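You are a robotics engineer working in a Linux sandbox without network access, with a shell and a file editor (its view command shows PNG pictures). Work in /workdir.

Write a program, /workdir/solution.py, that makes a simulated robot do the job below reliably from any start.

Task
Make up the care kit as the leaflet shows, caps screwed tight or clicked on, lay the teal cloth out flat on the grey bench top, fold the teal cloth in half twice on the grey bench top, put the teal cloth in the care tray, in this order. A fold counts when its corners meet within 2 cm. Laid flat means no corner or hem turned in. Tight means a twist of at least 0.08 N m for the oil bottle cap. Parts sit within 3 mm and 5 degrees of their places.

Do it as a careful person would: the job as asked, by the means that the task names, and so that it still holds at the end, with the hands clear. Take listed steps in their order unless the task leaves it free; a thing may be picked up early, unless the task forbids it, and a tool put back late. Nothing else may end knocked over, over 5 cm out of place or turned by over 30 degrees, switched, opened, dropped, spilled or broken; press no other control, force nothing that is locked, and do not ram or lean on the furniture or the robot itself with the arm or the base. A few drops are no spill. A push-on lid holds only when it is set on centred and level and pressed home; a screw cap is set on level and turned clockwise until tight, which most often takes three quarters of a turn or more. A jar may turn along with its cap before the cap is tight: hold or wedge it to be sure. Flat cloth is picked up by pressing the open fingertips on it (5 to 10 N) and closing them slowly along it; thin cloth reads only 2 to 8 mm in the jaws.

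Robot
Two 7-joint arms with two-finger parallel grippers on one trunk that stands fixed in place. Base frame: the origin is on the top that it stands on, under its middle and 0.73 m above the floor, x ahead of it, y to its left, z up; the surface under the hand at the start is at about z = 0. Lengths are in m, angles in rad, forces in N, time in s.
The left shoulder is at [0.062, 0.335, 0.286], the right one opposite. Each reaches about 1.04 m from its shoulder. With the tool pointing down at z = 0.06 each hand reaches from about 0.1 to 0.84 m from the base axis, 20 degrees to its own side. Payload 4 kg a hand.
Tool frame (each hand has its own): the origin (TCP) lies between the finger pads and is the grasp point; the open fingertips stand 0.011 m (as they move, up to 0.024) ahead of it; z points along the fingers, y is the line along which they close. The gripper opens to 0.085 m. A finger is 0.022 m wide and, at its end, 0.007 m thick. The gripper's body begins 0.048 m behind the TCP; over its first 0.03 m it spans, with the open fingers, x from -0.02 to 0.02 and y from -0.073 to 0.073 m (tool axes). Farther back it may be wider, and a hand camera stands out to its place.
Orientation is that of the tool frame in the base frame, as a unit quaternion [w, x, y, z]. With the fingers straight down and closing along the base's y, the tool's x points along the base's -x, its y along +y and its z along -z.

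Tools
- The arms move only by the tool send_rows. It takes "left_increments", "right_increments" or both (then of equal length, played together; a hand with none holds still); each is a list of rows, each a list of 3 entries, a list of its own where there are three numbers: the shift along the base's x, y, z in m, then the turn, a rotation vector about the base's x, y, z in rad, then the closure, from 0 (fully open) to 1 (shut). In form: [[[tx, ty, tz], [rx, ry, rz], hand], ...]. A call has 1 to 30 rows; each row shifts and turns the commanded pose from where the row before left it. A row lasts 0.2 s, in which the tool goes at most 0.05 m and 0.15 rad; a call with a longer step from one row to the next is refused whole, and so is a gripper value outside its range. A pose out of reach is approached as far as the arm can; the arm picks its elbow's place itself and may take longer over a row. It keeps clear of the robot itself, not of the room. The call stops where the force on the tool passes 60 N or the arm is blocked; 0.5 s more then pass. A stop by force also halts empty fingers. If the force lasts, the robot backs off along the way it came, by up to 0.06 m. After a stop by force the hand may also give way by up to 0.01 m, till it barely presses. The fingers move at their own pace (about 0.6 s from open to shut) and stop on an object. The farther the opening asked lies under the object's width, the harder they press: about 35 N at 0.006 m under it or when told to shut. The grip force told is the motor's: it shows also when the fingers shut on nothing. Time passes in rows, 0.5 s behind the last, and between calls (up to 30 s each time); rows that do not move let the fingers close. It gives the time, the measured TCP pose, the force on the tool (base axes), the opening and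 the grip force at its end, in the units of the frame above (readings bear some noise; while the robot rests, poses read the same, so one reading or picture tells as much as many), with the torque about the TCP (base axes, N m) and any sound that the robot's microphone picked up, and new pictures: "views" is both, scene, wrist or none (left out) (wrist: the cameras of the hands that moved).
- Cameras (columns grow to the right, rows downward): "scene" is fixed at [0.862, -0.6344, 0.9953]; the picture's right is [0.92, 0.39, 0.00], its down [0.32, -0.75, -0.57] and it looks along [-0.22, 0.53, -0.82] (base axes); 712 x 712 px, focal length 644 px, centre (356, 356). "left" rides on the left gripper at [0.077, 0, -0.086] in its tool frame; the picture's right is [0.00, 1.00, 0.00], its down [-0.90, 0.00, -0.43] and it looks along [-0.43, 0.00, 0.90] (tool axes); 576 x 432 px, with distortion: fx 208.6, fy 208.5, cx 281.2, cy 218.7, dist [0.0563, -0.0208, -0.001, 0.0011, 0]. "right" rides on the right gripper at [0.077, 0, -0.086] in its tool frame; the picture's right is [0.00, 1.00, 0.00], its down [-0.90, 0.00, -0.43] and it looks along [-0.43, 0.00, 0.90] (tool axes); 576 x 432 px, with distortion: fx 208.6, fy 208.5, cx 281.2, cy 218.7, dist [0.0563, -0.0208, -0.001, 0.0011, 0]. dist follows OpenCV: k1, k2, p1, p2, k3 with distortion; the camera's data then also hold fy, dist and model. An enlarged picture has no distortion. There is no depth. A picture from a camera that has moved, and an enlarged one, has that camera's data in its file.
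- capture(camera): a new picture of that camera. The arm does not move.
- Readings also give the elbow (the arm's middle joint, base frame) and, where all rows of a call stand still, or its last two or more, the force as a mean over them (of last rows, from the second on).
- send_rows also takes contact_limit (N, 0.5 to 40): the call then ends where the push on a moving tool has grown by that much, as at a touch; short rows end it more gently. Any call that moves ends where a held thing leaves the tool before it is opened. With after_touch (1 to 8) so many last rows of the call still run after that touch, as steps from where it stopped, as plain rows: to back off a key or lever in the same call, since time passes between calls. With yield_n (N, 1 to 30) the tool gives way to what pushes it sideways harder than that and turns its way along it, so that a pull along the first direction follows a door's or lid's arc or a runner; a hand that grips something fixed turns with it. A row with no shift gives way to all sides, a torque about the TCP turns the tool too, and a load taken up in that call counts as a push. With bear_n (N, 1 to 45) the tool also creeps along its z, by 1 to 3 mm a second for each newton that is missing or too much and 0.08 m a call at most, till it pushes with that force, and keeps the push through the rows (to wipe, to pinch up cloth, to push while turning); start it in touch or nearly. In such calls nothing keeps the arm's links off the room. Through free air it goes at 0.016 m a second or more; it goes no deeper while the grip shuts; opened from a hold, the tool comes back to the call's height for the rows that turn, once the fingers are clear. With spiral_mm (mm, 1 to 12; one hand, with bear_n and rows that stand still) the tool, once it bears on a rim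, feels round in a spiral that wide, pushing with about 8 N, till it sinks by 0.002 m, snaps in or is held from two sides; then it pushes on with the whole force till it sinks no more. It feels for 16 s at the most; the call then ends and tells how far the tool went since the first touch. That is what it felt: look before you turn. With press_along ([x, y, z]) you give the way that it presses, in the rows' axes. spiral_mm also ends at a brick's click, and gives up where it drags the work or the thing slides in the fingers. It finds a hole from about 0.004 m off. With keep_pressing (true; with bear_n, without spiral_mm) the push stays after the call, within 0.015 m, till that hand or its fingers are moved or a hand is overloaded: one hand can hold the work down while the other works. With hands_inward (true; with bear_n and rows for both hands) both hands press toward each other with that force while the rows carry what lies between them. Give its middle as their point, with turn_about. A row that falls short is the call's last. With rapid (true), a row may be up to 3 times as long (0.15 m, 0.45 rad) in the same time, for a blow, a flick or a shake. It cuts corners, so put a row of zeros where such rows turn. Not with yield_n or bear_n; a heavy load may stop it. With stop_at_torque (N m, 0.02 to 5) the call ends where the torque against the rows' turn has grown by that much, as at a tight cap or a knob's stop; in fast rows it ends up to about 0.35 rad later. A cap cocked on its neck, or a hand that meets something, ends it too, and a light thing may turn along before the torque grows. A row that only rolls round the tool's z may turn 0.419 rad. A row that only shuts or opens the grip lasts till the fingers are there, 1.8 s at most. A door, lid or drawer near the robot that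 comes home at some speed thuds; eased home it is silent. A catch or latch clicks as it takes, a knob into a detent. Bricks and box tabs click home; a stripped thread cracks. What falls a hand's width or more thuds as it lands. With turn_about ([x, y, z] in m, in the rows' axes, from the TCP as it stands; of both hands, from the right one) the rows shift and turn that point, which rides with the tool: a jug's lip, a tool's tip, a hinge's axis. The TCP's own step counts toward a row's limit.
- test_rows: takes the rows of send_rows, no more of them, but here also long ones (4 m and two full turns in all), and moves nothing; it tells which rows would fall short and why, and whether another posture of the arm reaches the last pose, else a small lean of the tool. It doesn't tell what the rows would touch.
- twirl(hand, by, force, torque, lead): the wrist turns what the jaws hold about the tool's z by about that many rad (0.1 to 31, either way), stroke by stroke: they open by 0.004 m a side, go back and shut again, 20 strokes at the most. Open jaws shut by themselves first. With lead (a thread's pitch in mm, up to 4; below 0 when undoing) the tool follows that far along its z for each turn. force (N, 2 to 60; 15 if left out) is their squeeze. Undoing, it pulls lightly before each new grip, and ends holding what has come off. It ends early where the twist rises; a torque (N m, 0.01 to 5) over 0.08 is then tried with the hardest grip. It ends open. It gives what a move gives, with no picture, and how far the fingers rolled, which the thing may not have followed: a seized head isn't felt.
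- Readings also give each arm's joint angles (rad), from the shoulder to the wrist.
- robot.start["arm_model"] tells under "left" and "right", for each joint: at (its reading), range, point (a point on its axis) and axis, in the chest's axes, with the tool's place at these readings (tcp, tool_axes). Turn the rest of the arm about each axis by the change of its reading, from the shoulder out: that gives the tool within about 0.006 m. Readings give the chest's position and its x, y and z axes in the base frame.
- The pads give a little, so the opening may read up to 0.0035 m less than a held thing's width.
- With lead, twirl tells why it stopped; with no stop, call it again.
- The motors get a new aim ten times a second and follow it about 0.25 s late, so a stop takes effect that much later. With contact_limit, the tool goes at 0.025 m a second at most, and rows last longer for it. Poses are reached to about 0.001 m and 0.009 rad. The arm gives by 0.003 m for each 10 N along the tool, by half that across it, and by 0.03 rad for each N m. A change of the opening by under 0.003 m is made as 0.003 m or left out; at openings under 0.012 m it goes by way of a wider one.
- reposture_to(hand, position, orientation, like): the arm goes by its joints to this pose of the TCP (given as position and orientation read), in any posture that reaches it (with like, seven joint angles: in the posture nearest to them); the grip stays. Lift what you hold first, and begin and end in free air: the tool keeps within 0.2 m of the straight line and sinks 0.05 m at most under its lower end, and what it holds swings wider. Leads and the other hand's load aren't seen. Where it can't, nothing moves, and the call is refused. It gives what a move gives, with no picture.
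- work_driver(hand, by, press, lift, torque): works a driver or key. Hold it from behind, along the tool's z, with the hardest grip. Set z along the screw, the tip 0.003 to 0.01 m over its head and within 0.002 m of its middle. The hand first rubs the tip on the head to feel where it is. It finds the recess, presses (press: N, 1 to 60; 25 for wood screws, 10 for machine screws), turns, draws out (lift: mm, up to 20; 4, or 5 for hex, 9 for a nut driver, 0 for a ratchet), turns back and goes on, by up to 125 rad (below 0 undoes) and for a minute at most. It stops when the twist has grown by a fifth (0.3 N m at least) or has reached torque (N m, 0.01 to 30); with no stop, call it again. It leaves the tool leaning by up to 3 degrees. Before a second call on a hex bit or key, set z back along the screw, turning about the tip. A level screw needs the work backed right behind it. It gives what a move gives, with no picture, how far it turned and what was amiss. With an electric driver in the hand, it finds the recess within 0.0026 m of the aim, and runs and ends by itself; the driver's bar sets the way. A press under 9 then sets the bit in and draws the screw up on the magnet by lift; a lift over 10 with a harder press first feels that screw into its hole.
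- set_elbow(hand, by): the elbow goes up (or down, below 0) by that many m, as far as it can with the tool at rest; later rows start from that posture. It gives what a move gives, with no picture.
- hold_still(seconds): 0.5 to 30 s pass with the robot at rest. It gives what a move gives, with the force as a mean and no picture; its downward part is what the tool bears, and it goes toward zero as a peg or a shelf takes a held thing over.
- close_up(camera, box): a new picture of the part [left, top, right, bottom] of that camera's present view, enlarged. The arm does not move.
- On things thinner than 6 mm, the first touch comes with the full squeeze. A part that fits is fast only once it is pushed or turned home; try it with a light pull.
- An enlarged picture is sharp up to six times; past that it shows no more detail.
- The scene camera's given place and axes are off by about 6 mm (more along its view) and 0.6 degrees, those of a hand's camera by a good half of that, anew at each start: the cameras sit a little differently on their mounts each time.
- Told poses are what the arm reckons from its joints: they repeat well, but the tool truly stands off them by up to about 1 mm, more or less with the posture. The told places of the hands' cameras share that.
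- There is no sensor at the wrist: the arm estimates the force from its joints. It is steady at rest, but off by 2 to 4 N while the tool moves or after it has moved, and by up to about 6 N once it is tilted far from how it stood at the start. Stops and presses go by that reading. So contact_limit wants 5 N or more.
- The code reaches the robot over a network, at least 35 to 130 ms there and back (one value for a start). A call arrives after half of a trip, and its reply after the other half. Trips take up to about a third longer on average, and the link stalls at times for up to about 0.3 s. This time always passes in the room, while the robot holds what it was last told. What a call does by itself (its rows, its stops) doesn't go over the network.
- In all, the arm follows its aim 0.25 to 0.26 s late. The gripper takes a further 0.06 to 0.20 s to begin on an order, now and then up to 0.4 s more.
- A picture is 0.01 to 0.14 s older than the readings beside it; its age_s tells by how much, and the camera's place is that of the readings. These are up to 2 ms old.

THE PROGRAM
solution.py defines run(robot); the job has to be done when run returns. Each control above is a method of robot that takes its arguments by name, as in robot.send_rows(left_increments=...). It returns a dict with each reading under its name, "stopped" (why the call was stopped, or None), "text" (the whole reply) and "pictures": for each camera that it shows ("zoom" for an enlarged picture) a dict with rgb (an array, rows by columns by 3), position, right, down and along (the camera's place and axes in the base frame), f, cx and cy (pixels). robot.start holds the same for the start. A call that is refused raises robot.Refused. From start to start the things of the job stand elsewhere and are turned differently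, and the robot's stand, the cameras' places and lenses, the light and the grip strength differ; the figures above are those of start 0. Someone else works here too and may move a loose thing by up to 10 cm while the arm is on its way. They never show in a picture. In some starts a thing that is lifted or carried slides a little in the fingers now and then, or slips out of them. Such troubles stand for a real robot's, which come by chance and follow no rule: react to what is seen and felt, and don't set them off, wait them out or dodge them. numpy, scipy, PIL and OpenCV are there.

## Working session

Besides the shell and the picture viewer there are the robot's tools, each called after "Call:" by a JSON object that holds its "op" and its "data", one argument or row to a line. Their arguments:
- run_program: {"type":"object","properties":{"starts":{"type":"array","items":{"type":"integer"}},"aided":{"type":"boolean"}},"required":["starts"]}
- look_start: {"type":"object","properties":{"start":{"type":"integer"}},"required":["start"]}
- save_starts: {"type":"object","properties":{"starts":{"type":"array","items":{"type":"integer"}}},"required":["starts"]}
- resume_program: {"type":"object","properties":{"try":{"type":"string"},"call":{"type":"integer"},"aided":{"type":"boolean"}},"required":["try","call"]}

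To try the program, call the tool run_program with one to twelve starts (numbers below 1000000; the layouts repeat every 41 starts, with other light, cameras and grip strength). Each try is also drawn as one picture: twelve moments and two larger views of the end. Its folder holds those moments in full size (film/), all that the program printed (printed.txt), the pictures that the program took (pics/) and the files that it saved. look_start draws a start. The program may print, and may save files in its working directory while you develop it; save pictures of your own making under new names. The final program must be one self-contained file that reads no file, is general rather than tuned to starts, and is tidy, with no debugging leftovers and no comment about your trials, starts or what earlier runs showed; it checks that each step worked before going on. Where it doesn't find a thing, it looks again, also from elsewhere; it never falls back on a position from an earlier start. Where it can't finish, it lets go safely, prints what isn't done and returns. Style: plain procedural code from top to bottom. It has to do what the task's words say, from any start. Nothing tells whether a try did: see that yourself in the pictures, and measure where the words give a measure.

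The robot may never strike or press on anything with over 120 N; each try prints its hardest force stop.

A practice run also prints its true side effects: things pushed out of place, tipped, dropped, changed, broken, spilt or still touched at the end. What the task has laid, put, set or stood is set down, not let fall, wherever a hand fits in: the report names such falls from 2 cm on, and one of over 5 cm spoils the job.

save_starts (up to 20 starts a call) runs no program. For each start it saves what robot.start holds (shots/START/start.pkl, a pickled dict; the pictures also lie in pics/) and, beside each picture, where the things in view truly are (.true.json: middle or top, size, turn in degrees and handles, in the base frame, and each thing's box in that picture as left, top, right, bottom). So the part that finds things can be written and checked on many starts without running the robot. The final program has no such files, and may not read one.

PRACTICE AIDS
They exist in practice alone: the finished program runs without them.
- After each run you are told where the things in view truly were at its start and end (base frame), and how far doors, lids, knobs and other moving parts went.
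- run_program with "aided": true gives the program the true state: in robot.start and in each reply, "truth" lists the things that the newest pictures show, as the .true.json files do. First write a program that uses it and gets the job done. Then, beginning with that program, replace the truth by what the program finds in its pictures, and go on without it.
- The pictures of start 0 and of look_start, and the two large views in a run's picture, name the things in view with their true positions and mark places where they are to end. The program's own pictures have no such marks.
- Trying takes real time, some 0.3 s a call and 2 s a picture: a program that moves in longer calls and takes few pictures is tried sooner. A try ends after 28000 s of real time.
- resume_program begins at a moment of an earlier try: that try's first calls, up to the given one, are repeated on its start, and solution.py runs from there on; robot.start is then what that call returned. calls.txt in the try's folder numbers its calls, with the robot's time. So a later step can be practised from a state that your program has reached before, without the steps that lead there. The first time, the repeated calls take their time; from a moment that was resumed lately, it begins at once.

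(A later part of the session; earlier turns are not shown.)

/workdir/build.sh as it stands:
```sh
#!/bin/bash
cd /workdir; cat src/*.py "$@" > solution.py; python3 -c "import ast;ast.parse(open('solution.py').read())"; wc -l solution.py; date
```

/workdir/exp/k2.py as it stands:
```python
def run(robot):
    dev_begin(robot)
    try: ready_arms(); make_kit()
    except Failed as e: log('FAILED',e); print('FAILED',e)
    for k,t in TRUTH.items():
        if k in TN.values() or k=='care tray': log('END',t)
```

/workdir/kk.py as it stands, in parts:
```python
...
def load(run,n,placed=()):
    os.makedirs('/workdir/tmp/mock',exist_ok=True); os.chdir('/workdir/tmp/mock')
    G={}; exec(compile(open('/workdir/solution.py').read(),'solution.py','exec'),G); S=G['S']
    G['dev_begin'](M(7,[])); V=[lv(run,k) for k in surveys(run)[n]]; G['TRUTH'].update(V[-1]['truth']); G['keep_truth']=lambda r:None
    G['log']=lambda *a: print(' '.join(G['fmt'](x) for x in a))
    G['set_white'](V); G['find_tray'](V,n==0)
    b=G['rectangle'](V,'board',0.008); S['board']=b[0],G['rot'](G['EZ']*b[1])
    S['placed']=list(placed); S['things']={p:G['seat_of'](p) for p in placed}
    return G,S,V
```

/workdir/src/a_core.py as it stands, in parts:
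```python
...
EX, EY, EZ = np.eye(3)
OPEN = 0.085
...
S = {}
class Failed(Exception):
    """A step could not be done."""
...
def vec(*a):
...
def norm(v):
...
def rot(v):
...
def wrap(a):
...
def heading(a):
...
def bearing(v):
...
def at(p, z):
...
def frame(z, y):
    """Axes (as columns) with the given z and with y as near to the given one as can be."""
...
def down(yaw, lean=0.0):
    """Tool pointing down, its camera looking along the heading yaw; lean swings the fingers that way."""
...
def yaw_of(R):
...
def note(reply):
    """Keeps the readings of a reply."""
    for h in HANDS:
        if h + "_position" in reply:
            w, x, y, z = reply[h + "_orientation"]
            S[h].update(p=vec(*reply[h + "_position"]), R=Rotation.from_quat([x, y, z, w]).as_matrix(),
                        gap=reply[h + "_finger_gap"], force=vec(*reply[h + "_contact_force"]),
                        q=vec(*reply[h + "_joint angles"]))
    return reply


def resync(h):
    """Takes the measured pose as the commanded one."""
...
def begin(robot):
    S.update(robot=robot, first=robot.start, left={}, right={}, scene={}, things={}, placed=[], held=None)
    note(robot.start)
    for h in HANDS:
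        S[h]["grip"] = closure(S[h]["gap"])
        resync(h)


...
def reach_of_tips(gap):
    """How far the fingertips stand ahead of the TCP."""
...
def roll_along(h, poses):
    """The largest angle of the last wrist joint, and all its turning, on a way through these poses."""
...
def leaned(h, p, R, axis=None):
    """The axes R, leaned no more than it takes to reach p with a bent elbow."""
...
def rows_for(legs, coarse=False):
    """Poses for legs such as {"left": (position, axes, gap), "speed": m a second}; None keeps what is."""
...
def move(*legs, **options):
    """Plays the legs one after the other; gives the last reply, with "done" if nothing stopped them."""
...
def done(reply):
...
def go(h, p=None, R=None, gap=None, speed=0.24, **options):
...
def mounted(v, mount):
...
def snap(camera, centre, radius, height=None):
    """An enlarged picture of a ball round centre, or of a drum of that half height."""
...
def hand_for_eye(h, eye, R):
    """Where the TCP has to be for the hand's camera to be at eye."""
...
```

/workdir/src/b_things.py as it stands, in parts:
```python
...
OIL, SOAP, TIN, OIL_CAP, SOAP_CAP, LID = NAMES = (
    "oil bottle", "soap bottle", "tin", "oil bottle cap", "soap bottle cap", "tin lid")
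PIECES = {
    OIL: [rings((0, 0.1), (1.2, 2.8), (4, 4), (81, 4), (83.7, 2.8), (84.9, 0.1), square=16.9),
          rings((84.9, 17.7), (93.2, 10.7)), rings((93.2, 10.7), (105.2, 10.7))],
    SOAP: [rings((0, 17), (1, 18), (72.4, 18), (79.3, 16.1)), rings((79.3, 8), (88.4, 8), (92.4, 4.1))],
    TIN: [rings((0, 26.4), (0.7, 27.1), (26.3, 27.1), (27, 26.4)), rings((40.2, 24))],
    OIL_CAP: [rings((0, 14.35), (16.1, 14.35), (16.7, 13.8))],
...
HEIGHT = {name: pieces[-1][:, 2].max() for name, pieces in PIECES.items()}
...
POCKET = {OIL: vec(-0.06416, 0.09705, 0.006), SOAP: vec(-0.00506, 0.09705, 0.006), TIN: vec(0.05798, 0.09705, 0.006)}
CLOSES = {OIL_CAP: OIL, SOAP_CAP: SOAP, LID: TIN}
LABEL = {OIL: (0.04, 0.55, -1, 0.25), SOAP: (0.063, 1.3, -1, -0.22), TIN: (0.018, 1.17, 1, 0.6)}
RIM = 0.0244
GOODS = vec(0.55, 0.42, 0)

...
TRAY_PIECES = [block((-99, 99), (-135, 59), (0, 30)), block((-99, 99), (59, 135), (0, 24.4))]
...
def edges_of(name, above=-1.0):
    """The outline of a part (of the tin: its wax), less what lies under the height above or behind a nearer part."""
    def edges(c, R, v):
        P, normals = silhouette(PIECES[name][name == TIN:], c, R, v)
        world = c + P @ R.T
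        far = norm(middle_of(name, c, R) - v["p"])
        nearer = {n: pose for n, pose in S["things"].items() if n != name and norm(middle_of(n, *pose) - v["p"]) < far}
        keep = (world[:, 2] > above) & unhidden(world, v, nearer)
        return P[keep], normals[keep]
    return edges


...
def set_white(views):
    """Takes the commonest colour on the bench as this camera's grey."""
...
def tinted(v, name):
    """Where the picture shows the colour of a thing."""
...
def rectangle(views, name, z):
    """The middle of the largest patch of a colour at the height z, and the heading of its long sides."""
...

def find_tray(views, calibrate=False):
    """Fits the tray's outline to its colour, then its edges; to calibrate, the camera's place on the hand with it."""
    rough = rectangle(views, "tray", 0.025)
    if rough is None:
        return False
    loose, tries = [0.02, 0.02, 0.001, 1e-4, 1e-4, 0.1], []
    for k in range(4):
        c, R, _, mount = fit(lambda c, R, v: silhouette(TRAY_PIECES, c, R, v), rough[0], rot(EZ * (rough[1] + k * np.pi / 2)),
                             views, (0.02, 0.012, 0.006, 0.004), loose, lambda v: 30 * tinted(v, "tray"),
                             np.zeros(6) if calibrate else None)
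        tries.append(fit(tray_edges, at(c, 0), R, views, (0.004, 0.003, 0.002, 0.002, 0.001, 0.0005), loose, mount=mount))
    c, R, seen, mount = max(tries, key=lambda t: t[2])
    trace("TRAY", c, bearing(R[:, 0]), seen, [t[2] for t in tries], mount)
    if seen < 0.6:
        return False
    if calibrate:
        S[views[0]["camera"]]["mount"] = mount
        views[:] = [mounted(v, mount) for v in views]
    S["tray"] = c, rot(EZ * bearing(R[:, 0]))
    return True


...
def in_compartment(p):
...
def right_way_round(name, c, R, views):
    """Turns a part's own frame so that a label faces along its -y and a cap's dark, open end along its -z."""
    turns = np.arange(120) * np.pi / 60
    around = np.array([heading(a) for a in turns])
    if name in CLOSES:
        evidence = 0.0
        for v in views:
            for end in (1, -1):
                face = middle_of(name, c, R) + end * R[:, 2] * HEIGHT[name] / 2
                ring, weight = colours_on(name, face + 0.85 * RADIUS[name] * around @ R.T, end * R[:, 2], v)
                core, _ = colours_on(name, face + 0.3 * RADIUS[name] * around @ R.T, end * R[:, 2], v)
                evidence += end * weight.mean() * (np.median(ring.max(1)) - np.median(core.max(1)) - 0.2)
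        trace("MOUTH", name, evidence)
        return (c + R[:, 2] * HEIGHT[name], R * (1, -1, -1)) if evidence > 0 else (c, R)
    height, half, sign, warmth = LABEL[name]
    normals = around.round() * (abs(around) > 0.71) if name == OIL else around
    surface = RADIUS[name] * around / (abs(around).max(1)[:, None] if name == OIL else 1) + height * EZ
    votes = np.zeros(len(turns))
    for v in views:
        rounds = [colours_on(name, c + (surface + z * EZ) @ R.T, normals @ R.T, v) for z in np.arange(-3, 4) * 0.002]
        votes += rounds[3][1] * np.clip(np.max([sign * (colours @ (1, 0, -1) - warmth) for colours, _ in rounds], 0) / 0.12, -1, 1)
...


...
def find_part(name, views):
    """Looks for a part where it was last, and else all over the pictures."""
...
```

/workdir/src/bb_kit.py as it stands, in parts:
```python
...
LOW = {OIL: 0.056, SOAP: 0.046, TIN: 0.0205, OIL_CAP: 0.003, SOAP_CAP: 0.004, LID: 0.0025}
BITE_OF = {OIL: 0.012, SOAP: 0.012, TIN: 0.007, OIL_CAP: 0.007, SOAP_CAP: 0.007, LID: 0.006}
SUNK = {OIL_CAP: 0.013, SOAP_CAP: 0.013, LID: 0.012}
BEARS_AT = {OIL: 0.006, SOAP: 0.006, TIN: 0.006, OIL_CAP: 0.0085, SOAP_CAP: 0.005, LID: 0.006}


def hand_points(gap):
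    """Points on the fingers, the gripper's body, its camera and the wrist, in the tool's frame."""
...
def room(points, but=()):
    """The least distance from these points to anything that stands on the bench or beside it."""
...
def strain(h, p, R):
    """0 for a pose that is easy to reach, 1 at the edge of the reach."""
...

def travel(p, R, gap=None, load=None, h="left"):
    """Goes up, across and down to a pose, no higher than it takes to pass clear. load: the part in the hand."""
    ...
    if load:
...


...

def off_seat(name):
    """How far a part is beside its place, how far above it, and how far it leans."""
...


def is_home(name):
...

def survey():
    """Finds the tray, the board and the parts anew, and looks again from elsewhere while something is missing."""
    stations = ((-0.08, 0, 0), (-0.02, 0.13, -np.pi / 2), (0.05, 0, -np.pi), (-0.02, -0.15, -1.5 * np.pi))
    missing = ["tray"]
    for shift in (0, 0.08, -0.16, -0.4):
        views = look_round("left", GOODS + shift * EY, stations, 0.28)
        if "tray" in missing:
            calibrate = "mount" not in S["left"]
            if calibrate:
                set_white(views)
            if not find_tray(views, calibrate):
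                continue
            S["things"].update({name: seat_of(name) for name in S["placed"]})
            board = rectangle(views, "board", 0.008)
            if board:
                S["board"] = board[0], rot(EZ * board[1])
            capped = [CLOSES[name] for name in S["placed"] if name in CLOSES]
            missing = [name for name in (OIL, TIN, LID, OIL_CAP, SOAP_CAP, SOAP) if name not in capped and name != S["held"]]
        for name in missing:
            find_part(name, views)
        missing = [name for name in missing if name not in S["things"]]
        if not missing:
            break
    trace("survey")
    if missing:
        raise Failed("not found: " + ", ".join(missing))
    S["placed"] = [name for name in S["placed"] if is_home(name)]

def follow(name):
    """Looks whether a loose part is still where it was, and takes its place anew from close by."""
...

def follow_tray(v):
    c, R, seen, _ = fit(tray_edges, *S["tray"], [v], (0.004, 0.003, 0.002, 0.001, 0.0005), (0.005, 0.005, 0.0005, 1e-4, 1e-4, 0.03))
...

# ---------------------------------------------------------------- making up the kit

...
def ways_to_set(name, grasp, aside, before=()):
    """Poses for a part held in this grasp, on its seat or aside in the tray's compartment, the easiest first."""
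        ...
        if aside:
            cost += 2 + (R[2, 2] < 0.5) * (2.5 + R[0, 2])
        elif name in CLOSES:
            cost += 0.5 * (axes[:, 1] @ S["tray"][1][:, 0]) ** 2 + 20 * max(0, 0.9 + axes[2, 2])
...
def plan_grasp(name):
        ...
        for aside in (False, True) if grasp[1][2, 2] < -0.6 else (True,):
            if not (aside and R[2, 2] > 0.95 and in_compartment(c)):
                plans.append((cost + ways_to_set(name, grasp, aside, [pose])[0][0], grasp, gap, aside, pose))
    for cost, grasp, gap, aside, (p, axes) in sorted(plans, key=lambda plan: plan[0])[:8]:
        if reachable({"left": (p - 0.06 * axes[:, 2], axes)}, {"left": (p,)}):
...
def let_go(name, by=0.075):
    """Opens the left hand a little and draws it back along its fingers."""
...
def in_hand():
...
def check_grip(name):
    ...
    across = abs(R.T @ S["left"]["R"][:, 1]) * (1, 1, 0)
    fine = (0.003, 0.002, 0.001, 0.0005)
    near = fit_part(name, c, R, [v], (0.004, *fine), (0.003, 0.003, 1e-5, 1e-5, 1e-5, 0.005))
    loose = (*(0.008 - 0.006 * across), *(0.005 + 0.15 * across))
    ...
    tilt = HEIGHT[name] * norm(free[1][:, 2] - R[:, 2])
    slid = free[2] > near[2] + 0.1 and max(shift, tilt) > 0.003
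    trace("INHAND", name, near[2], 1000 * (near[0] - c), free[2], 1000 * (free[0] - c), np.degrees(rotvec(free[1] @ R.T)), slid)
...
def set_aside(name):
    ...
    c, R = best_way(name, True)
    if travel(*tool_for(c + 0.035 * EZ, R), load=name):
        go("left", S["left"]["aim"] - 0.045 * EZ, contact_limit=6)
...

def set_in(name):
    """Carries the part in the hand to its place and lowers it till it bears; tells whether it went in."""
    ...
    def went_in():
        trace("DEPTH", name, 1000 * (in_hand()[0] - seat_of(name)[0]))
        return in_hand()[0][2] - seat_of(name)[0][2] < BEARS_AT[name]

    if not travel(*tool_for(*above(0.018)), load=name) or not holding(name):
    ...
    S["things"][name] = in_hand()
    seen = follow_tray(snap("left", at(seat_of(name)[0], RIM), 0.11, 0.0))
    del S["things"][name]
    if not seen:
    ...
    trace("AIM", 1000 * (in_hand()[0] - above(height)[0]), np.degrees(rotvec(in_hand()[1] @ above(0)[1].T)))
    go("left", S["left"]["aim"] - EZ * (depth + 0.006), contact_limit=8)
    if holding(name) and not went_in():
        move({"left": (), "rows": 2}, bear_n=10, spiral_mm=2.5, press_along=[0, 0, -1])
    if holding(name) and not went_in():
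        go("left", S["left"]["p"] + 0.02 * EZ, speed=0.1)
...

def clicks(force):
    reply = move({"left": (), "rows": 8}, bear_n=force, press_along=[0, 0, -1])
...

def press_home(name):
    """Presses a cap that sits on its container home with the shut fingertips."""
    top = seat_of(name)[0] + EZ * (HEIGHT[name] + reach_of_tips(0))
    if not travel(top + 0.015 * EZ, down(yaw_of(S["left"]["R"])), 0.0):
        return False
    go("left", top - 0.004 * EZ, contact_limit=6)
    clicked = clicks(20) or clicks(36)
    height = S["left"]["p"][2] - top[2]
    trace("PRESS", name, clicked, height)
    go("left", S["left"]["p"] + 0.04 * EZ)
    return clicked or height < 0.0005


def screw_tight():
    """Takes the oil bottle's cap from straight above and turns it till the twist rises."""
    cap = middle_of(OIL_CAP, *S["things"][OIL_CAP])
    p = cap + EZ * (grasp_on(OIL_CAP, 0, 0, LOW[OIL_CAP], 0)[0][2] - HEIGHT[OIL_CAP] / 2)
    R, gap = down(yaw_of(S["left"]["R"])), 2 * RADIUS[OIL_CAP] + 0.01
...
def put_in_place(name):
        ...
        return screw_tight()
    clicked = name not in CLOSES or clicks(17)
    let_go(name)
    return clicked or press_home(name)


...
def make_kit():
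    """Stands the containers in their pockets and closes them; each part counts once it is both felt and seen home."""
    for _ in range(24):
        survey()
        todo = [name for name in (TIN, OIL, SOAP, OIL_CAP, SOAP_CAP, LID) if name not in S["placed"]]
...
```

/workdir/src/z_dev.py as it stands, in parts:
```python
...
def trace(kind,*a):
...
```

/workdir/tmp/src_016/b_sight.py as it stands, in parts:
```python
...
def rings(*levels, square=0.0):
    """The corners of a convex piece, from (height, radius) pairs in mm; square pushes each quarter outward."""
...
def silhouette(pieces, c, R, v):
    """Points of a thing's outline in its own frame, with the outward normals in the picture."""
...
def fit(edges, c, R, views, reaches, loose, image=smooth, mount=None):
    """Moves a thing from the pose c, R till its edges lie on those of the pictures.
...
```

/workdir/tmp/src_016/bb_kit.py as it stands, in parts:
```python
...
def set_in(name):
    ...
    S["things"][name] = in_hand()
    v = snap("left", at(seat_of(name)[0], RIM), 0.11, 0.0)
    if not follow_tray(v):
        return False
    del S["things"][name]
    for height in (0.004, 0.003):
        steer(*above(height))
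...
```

```bash
cd /workdir; python3 - <<'E'
def sub(s,a,b):
    assert a in s, a
    return s.replace(a,b)
s=open('src/b_things.py').read()
s=sub(s,'''    """The outline of a part (of the tin: its wax), less what lies under the height above or behind a nearer part."""
    def edges(c, R, v):
        P, normals = silhouette(PIECES[name][name == TIN:], c, R, v)
''','''    """A part's outline, less what lies under the height above or behind a nearer part.

    Of the tin it is that of the wax, and of the lid, once it is up by the wax, that of its top.
    """
    def edges(c, R, v):
        pieces = [rings((13.2, 26.9))] if name == LID and c[2] > 0.028 else PIECES[name][name == TIN:]
        P, normals = silhouette(pieces, c, R, v)
''')
s=sub(s,'if evidence > 0 else','if evidence > 0.02 else')
s=sub(s,'''def find_tray(views, calibrate=False):
    """Fits the tray's outline to its colour, then its edges; to calibrate, the camera's place on the hand with it."""
    rough = rectangle(views, "tray", 0.025)
    if rough is None:
        return False
    loose, tries = [0.02, 0.02, 0.001, 1e-4, 1e-4, 0.1], []
    for k in range(4):
        c, R, _, mount = fit(lambda c, R, v: silhouette(TRAY_PIECES, c, R, v), rough[0], rot(EZ * (rough[1] + k * np.pi / 2)),
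                             views, (0.02, 0.012, 0.006, 0.004), loose, lambda v: 30 * tinted(v, "tray"),
                             np.zeros(6) if calibrate else None)
        tries.append(fit(tray_edges, at(c, 0), R, views, (0.004, 0.003, 0.002, 0.002, 0.001, 0.0005), loose, mount=mount))
    c, R, seen, mount = max(tries, key=lambda t: t[2])
    trace("TRAY", c, bearing(R[:, 0]), seen, [t[2] for t in tries], mount)
    if seen < 0.6:
        return False
    if calibrate:
        S[views[0]["camera"]]["mount"] = mount
        views[:] = [mounted(v, mount) for v in views]
    S["tray"] = c, rot(EZ * bearing(R[:, 0]))
    return True
''','''def fit_tray(c, R, views, mount=None):
    return fit(tray_edges, c, R, views, (0.004, 0.003, 0.002, 0.002, 0.001, 0.0005), (0.02, 0.02, 0.001, 1e-4, 1e-4, 0.1), mount=mount)


def keep_tray(c, R, seen, mount, camera="left"):
    """Takes a fit of the tray as its place if enough of its edges were seen."""
    trace("TRAY", c, bearing(R[:, 0]), seen, mount)
    if seen > 0.5:
        S["tray"] = c, rot(EZ * bearing(R[:, 0]))
        S["things"].update({name: seat_of(name) for name in S["placed"]})
        if mount is not None:
            S[camera]["mount"] = mount
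    return seen > 0.5


def find_tray(views, mount=None):
    """Fits the tray's outline to its colour, then its edges; with mount, the camera's place on the hand too."""
    rough = rectangle(views, "tray", 0.025)
    if rough is None:
        return False
    tries = []
    for k in range(4):
        c, R, _, moved = fit(lambda c, R, v: silhouette(TRAY_PIECES, c, R, v), rough[0], rot(EZ * (rough[1] + k * np.pi / 2)), views,
                             (0.02, 0.012, 0.006, 0.004), (0.02, 0.02, 0.001, 1e-4, 1e-4, 0.1), lambda v: 30 * tinted(v, "tray"), mount)
        tries.append(fit_tray(at(c, 0), R, views, moved))
    return keep_tray(*max(tries, key=lambda t: t[2]))


def seat_of(name):
    """The pose of a part in its place."""
    c, R = S["tray"]
    base = CLOSES.get(name, name)
    return c + R @ POCKET[base] + EZ * (HEIGHT[base] - SUNK[name] if name in CLOSES else 0), R
''')
s=sub(s,'RIM = 0.0244\n','SUNK = {OIL_CAP: 0.013, SOAP_CAP: 0.013, LID: 0.0105}\nRIM = 0.0244\n')
open('src/b_things.py','w').write(s)

s=open('src/bb_kit.py').read()
s=sub(s,'SUNK = {OIL_CAP: 0.013, SOAP_CAP: 0.013, LID: 0.012}\n','')
s=sub(s,'LID: 0.006}\n\n\ndef hand_points','LID: 0.005}\n\n\ndef hand_points')
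a=s.index('def travel('); b=s.index('def off_seat(')
s=s[:a]+'''def travel(p, R, gap=None):
    """Takes the left hand to a pose by the lowest way that passes clear, going round things while it carries a part."""
    start, load = S["left"]["aim"], S["held"]
    points, stops = hand_points(max(S["left"]["gap"], gap or 0)), [p]
    if load:
        points = np.vstack([points, S["grip"][0] + np.vstack(PIECES[load])[::3] @ S["grip"][1].T])
        stops += [c + far * heading(a) for c, far in ((p, 0.08), ((start + p) / 2, 0.09)) for a in np.arange(8) * np.pi / 4]
        stops[1:] = [q for q in stops[1:] if 0.41 < q[0] < 0.68 and (in_compartment(q) or S["tray"][0][1] < q[1] < 0.66)]
    turning = roll_along("left", [(p, R)])[1][0] * 0.3
    ways = []
    for z, stop, early in itertools.product(np.arange(min(start[2], p[2]), 0.33, 0.012), stops, (True, False)):
        corners = np.array([start, at(start, max(z, start[2])), at(stop, z), at(stop, max(z, p[2])), at(p, max(z, p[2])), p])
        lengths = np.linalg.norm(np.diff(corners, axis=0), axis=1)
        lengths[1 if early else 3] = max(lengths[1 if early else 3], turning)
        if stop is p and early:
            corners[2] = corners[3]
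        ways.append((lengths @ (corners[1:, 2] + corners[:-1, 2]), corners, early))
    for _, corners, early in sorted(ways, key=lambda way: way[0]):
        axes = [S["left"]["aim_R"]] + [R if early else S["left"]["aim_R"]] * 2 + [R, R]
        legs = [{"left": (q, leaned("left", q, A) if q[2] > p[2] else A, gap)} for before, q, A in zip(corners, corners[1:], axes)]
        legs = [dict(legs[0], speed=0.15)] + [leg for leg, last in zip(legs[1:], legs) if not all(map(np.allclose, leg["left"][:2], last["left"][:2]))]
        across = [dict(leg, speed=0.08) for leg in legs[1:] if leg["left"][0][2] >= corners[2][2] or corners[4][2] == p[2]]
        swept = rows_for([legs[0], *across])["left"][len(rows_for(legs[:1])["left"]) - 1:]
        if room(np.array([q + points @ A.T for q, A, _ in swept]), [load]) > 0.011:
            break
    trace("WAY", corners[1:5])
    return done(move(*legs))


# ---------------------------------------------------------------- looking for the parts

def look_round(h, centre, stations, radius):
    """Pictures of a spot from places round it, taken in the order that suits the wrist."""
    if abs(wrap(yaw_of(S[h]["R"]) - stations[-1][3])) < abs(wrap(yaw_of(S[h]["R"]) - stations[0][3])):
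        stations = stations[::-1]
    views = []
    if S[h]["p"][2] < 0.2:
        go(h, at(S[h]["p"], 0.22), down(yaw_of(S[h]["R"])) if S[h]["p"][2] > 0.12 else None)
    for x, y, z, yaw in stations:
        p = hand_for_eye(h, centre + vec(x, y, z), down(yaw))
        go(h, p, leaned(h, p, down(yaw)), None if S["held"] else OPEN)
        views.append(snap(h, centre, radius, 0.0))
    return views


def look_over_goods(shift):
    stations = ((-0.1, 0, 0.4, 0), (-0.02, 0.15, 0.4, -np.pi / 2), (0.07, 0, 0.4, -np.pi), (-0.02, -0.16, 0.4, -1.5 * np.pi))
    return look_round("left", GOODS + shift * EY, stations, 0.28)


def calibrate_left():
    """Finds the tray, and from its edges as seen from far and near the camera's true place on the hand."""
    for shift in (0, -0.16, 0.08):
        views = look_over_goods(shift)
        set_white(views)
        if find_tray(views, np.zeros(6)):
            near = [(*(0.04 * heading(yaw))[:2], 0.22, yaw) for yaw in (-0.25 * np.pi, -0.75 * np.pi, -1.25 * np.pi)]
            views += look_round("left", S["tray"][0], near, 0.18)
            if keep_tray(*fit_tray(*S["tray"], views, S["left"]["mount"])):
                return
    raise Failed("the tray was not found")


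'''+s[b:]
a=s.index('def survey('); b=s.index('def follow(')
s=s[:a]+'''def survey():
    """Finds the tray, the board and the parts anew, and looks again from elsewhere while something is missing."""
    missing = ["tray"]
    for shift in (0, 0.08, -0.16, -0.4):
        views = look_over_goods(shift)
        if "tray" in missing:
            if not find_tray(views):
                continue
            board = rectangle(views, "board", 0.008)
            if board:
                S["board"] = board[0], rot(EZ * board[1])
            missing = [name for name in (LID, OIL_CAP, SOAP_CAP, OIL, TIN, SOAP) if name != S["held"]]
        for name in missing:
            capped = any(CLOSES.get(cap) == name and off_seat(cap)[0] < 0.015 for cap in S["things"])
            if not (capped and name in S["placed"]):
                find_part(name, views)
        missing = [name for name in missing if name not in S["things"]]
        if not missing:
            break
    trace("survey")
    if missing:
        raise Failed("not found: " + ", ".join(missing))
    S["placed"] = [name for name in S["placed"] if is_home(name)]


'''+s[b:]
a=s.index('def follow_tray('); b=s.index('# ---------------------------------------------------------------- making up')
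s=s[:a]+'\n'+s[b:].lstrip('\n')
s=s.replace('\n\n\n\n# ---','\n\n\n# ---')
s=sub(s,'''    seen = follow_tray(snap("left", at(seat_of(name)[0], RIM), 0.11, 0.0))
''','''    v = snap("left", at(seat_of(name)[0], RIM), 0.11, 0.0)
    old=S["tray"][0]
    seen = keep_tray(*fit(tray_edges, *S["tray"], [v], (0.004, 0.003, 0.002, 0.001, 0.0007), (0.005, 0.005, 0.0003, 1e-4, 1e-4, 0.03)))
    trace("MOVED", 1000*(S["tray"][0]-old))
''')
s=sub(s,'''            cost += 2 + (R[2, 2] < 0.5) * (2.5 + R[0, 2])
''','''            cost += 2 + (R[2, 2] < 0.5) * (5 + 3 * strain("left", c + 0.04 * (EZ + R[:, 2]), frame(-R[:, 2] - EZ, np.cross(R[:, 2], EZ))))
''')
s=sub(s,'''            if not (aside and R[2, 2] > 0.95 and in_compartment(c)):
                plans.append((cost + ways_to_set(name, grasp, aside, [pose])[0][0], grasp, gap, aside, pose))
''','''            futile = aside and in_compartment(c) and abs(R[2, 2] - (grasp[1][2, 2] < -0.6)) < 0.05
            plans.append((cost + 4 * futile + ways_to_set(name, grasp, aside, [pose])[0][0], grasp, gap, aside, pose))
''')
s=sub(s,"(0.003, 0.003, 1e-5, 1e-5, 1e-5, 0.005))","(0.003, 0.003, 0.0003, 1e-5, 1e-5, 0.005))")
s=sub(s,"fine = (0.003, 0.002, 0.001, 0.0005)","fine = (0.003, 0.002, 0.001, 0.0007)")
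s=sub(s,"slid = free[2] > near[2] + 0.1 and","slid = free[2] > near[2] + 0.2 and")
s=s.replace(", load=name)",")")
s=sub(s,'''        return in_hand()[0][2] - seat_of(name)[0][2] < BEARS_AT[name]
''','''        return in_hand()[0][2] - seat_of(name)[0][2] < BEARS_AT[name] or clicked()
''')
s=sub(s,'''    go("left", S["left"]["aim"] - EZ * (depth + 0.006), contact_limit=8)
''','''    S["heard"] = ""
    go("left", S["left"]["aim"] - EZ * (depth + 0.006), contact_limit=8)
''')
s=sub(s,'''        move({"left": (), "rows": 2}, bear_n=10, spiral_mm=2.5, press_along=[0, 0, -1])
''','''        push_down(10, 2, spiral_mm=2.5)
''')
a=s.index('def clicks('); b=s.index('def screw_tight(')
s=s[:a]+'''def press_home(name):
    """Presses a cap that sits on its container home with the shut fingertips."""
    top = seat_of(name)[0] + EZ * (HEIGHT[name] + reach_of_tips(0))
    if not travel(top + 0.015 * EZ, down(yaw_of(S["left"]["R"])), 0.0):
        return False
    S["heard"] = ""
    go("left", top - 0.004 * EZ, contact_limit=6)
    for force in (20, 36):
        if not clicked():
            push_down(force)
    height = S["left"]["p"][2] - top[2]
    trace("PRESS", name, clicked(), 1000 * height)
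    go("left", S["left"]["p"] + 0.04 * EZ)
    return clicked() or height < 0.001


'''+s[b:]
s=sub(s,'''def set_in(name):''','''def push_down(force, rows=8, **options):
    """Pushes straight down with a force for a while, and eases off again."""
    move({"left": (), "rows": rows}, bear_n=force, press_along=[0, 0, -1], **options)
    go("left", S["left"]["p"] + EZ * 0.00025 * max(S["left"]["force"][2], 0))
    resync("left")


def clicked():
    return "snap" in S["heard"] or "click" in S["heard"]


def set_in(name):''')
s=sub(s,'''    clicked = name not in CLOSES or clicks(17)
    let_go(name)
    return clicked or press_home(name)
''','''    if name in CLOSES and not clicked():
        push_down(17)
    let_go(name)
    return name not in CLOSES or clicked() or press_home(name)
''')
s=sub(s,'''    for _ in range(24):
''','''    calibrate_left()
    for _ in range(24):
''')
open('src/bb_kit.py','w').write(s)
s=open('src/a_core.py').read()
s=sub(s,'''    """Keeps the readings of a reply."""
''','''    """Keeps the readings of a reply, and what was heard."""
    S["heard"] += " ".join(line for line in reply.get("text", "").split("\\n") if line.startswith("heard"))
''')
s=sub(s,'held=None)','held=None, heard="")')
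open('src/a_core.py','w').write(s)
E
grep -h "END.*\(lid\|beeswax tin \)" runs/018_start{3,8,18}/log.txt runs/015_start7/log.txt | cut -c1-200; grep -n "SUNK\|HEIGHT =" src/*.py | head
```

```text
END {name:beeswax tin centre:(0.461 0.35 0.026) size:(0.054 0.054 0.04) yaw:102.0 tilt:0 foot_top_z:(0.006 0.046)}
END {name:beeswax tin lid centre:(0.461 0.35 0.043) size:(0.055 0.055 0.013) yaw:-26.0 tilt:0 foot_top_z:(0.036 0.049)}
END {name:beeswax tin centre:(0.541 0.332 0.026) size:(0.054 0.054 0.04) yaw:29.0 tilt:0 foot_top_z:(0.006 0.046)}
END {name:beeswax tin lid centre:(0.541 0.332 0.043) size:(0.055 0.055 0.013) yaw:-101.0 tilt:0 foot_top_z:(0.036 0.049)}
END {name:beeswax tin centre:(0.465 0.364 0.026) size:(0.054 0.054 0.04) yaw:69.0 tilt:0 foot_top_z:(0.006 0.046)}
END {name:beeswax tin lid centre:(0.465 0.364 0.043) size:(0.055 0.055 0.013) yaw:85.0 tilt:0 foot_top_z:(0.036 0.049)}
END {name:beeswax tin centre:(0.426 0.354 0.026) size:(0.054 0.054 0.04) yaw:-107.0 tilt:0 foot_top_z:(0.006 0.046)}
END {name:beeswax tin lid centre:(0.426 0.354 0.043) size:(0.055 0.055 0.013) yaw:33.0 tilt:0 foot_top_z:(0.036 0.049)}
src/b_things.py:15:HEIGHT = {name: pieces[-1][:, 2].max() for name, pieces in PIECES.items()}
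src/b_things.py:20:SUNK = {OIL_CAP: 0.013, SOAP_CAP: 0.013, LID: 0.0105}
src/b_things.py:166:    return c + R @ POCKET[base] + EZ * (HEIGHT[base] - SUNK[name] if name in CLOSES else 0), R
src/bb_kit.py:352:    depth = SUNK.get(name, RIM - 0.006)
```

```bash
cd /workdir; python3 - <<'E'
s=open('src/bb_kit.py').read()
a=s.index('def travel('); b=s.index('# ---------------------------------------------------------------- looking for the parts')
s=s[:a]+'''def travel(p, R, gap=None):
    """Takes the left hand to a pose by the lowest way that passes clear, going round things while it carries a part."""
    start, R0, load = S["left"]["aim"], S["left"]["aim_R"], S["held"]
    points, stops = hand_points(max(S["left"]["gap"], gap or 0)), []
    if load:
        points = np.vstack([points, S["grip"][0] + np.vstack(PIECES[load])[::3] @ S["grip"][1].T])
        stops = [c + far * heading(a) for c, far in ((p, 0.08), ((start + p) / 2, 0.09)) for a in np.arange(8) * np.pi / 4]
        stops = [q for q in stops if 0.41 < q[0] < 0.68 and (in_compartment(q) or S["tray"][0][1] < q[1] < 0.66)]
    turning, ways = 0.3 * roll_along("left", [(p, R)])[1][0], []
    for z, stop, turn_at in itertools.product(np.arange(min(start[2], p[2]), 0.33, 0.012), [p] + stops, (1, 3)):
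        high = max(z, p[2])
        corners = np.array([start, at(start, max(z, start[2])), at(stop, high if stop is p else z), at(stop, high), at(p, high), p])
        lengths = np.linalg.norm(np.diff(corners, axis=0), axis=1)
        lengths[turn_at] = max(lengths[turn_at], turning)
        ways.append((lengths @ (corners[1:, 2] + corners[:-1, 2]), corners[1:], [R0] * turn_at + [R] * (5 - turn_at)))
    for _, corners, axes in sorted(ways, key=lambda way: way[0]):
        legs = [{"left": (q, leaned("left", q, A) if q[2] > p[2] else A, gap), "speed": 0.18} for q, A in zip(corners, axes)]
        swept = rows_for(legs[:1] + [dict(leg, speed=0.08) for leg in legs[1:4]])["left"][len(rows_for(legs[:1])["left"]) - 1:]
        if room(np.array([q + points @ A.T for q, A, _ in swept]), [load]) > 0.011:
            break
    trace("WAY", corners[:4])
    return done(move(*[part for leg in legs for part in (leg, {})][:-1]))


'''+s[b:]
open('src/bb_kit.py','w').write(s)
E
./build.sh exp/k2.py; cat > tmp/t12.py <<'E'
exec(open('kk.py').read())
for run in ('018_start12','018_start3','018_start1'):
  G,S,V=load(run,0); V=[G['mounted'](v,S['left'].get('mount',np.zeros(6))) for v in V]
  G['follow']=lambda n:True; G['holding']=lambda n:True; G['check_grip']=lambda n:None
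  tr=G['trace']; G['trace']=lambda k,*a: tr(k,*a) if k in('WAY','PLAN') else None
  for n in G['NAMES']: G['find_part'](n,V)
  for n in ('tin','oil bottle','soap bottle','oil bottle cap','soap bottle cap','tin lid'):
    t=time.time(); g,gap,aside=G['plan_grasp'](n); G['take'](n,g,gap)
    c,R=G['best_way'](n,False); G['travel'](*G['tool_for'](c+G['EZ']*0.035,R)); print(time.time()-t)
    S['held']=None; S['things'][n]=G['seat_of'](n); G['go']('left',S['left']['p']+0.2*G['EZ'])
E
sed -i "s/G\['find_tray'\](V,n==0)/G['find_tray'](V,np.zeros(6) if n==0 else None)/" kk.py; python3 tmp/t12.py | sed 's/\([0-9]\.[0-9][0-9][0-9]\)[0-9]*/\1/g' | head -40
```

```text
1535 solution.py
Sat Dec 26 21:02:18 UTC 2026
TRAY [0.514, 0.236, 0.000] -1.476 0.974 [0.000, -0.004, -0.001, -0.003, 0.002, -0.002]
PLAN tin 1.225 24.0 0.074 False [-0.075, 0.348, -0.934] -117.679
WAY [[0.479, 0.565, 0.298], [0.697, 0.480, 0.133], [0.697, 0.480, 0.133], [0.697, 0.480, 0.133]]
WAY [[0.690, 0.512, 0.157], [0.654, 0.262, 0.157], [0.654, 0.262, 0.157], [0.619, 0.192, 0.157]]
2.976
PLAN oil bottle 0.143 0.0 0.061 False [0.000, 0.000, -1.0] 21.074
WAY [[0.619, 0.192, 0.284], [0.618, 0.440, 0.198], [0.618, 0.440, 0.198], [0.618, 0.440, 0.198]]
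WAY [[0.618, 0.440, 0.110], [0.604, 0.31, 0.119], [0.604, 0.31, 0.119], [0.604, 0.31, 0.119]]
0.298
PLAN soap bottle 0.141 0.0 0.055 False [-0.000, -0.000, -1.0] -150.826
WAY [[0.604, 0.31, 0.319], [0.524, 0.442, 0.185], [0.524, 0.442, 0.185], [0.524, 0.442, 0.185]]
WAY [[0.524, 0.442, 0.112], [0.530, 0.251, 0.112], [0.530, 0.251, 0.112], [0.610, 0.251, 0.112]]
2.158
PLAN oil bottle cap 0.275 0.0 0.048 False [0.0, -0.0, -1.0] -85.991
WAY [[0.610, 0.251, 0.309], [0.454, 0.481, 0.109], [0.454, 0.481, 0.109], [0.454, 0.481, 0.109]]
WAY [[0.454, 0.481, 0.046], [0.604, 0.39, 0.046], [0.604, 0.39, 0.159], [0.604, 0.31, 0.159]]
1.315
PLAN soap bottle cap 0.324 0.0 0.045 False [0.0, 0.0, -1.0] -106.255
WAY [[0.604, 0.31, 0.359], [0.598, 0.613, 0.104], [0.598, 0.613, 0.104], [0.598, 0.613, 0.104]]
WAY [[0.598, 0.613, 0.111], [0.530, 0.251, 0.111], [0.530, 0.251, 0.148], [0.610, 0.251, 0.148]]
1.941
PLAN tin lid 0.280 0.0 0.074 False [-0.0, -0.0, -1.0] -269.978
WAY [[0.610, 0.251, 0.348], [0.534, 0.539, 0.106], [0.534, 0.539, 0.106], [0.534, 0.539, 0.106]]
WAY [[0.534, 0.539, 0.078], [0.536, 0.188, 0.078], [0.536, 0.188, 0.093], [0.616, 0.188, 0.093]]
1.458
TRAY [0.564, 0.303, 0.000] 1.710 0.987 [-0.001, -0.001, 0.005, 0.000, 0.004, -0.005]
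PLAN tin 0.872 24.0 0.074 False [0.139, 0.005, -0.990] 2.130
WAY [[0.479, 0.565, 0.298], [0.683, 0.549, 0.139], [0.683, 0.549, 0.139], [0.683, 0.549, 0.139]]
WAY [[0.696, 0.550, 0.099], [0.580, 0.359, 0.099], [0.580, 0.359, 0.099], [0.465, 0.348, 0.099]]
1.914
PLAN oil bottle 0.051 0.0 0.061 False [-0.000, 0.0, -1.0] -180.045
WAY [[0.465, 0.348, 0.284], [0.476, 0.464, 0.198], [0.476, 0.464, 0.198], [0.476, 0.464, 0.198]]
WAY [[0.476, 0.464, 0.122], [0.567, 0.345, 0.122], [0.567, 0.345, 0.122], [0.477, 0.226, 0.122]]
0.846
PLAN soap bottle 0.088 0.0 0.055 False [0.000, -0.0, -1.0] -69.85
WAY [[0.477, 0.226, 0.319], [0.560, 0.464, 0.185], [0.560, 0.464, 0.185], [0.560, 0.464, 0.185]]
WAY [[0.560, 0.464, 0.112], [0.515, 0.284, 0.112], [0.515, 0.284, 0.112], [0.469, 0.284, 0.112]]
1.512
PLAN oil bottle cap 0.275 0.0 0.048 False [0.0, -0.0, -1.0] -73.588
WAY [[0.469, 0.284, 0.309], [0.444, 0.518, 0.109], [0.444, 0.518, 0.109], [0.444, 0.518, 0.109]]
```

```bash
cd /workdir; ls; wc -l src/*.py exp/*.py; cat exp/k2.py; cat build.sh; cat kl.sh
```

```text
build.sh
exp
kk.py
kl.sh
kv.py
lg.sh
mock.py
mockk.py
pics
plans.py
runs
shots
solution.py
src
start0
tmp
tools.py
vs.py
   301 src/a_core.py
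   121 src/b_sight.py
   305 src/b_things.py
   458 src/bb_kit.py
   271 src/c_cloth.py
    73 src/z_dev.py
    73 exp/c1.py
    22 exp/c2.py
    24 exp/c3.py
    20 exp/c4.py
    37 exp/c5.py
    69 exp/c6.py
    19 exp/c7.py
   228 exp/cl.py
    39 exp/e1.py
    14 exp/e2.py
    30 exp/k1.py
     6 exp/k2.py
    17 exp/k3.py
     8 exp/k4.py
    21 exp/mv.py
  2156 total
def run(robot):
    dev_begin(robot)
    try: ready_arms(); make_kit()
    except Failed as e: log('FAILED',e); print('FAILED',e)
    for k,t in TRUTH.items():
        if k in TN.values() or k=='care tray': log('END',t)
#!/bin/bash
cd /workdir; cat src/*.py "$@" > solution.py; python3 -c "import ast;ast.parse(open('solution.py').read())"; wc -l solution.py; date
#!/bin/bash
# kit log: kl.sh RUN_startS [from] [to]
grep "OFF\|stop\|heard\|^[A-Za-z]" runs/$1/log.txt | grep -v "changed by as much\|^MOUTH\|^found\|^END\|^FOLLOW.* 1\.[0-9]\|^AIM\|^GRIP\|^TRAY \[" | sed 's/\([0-9]\.[0-9][0-9]\)[0-9]*/\1/g' | cut -c1-${4:-200} | sed -n "${2:-1},${3:-999}p"
```

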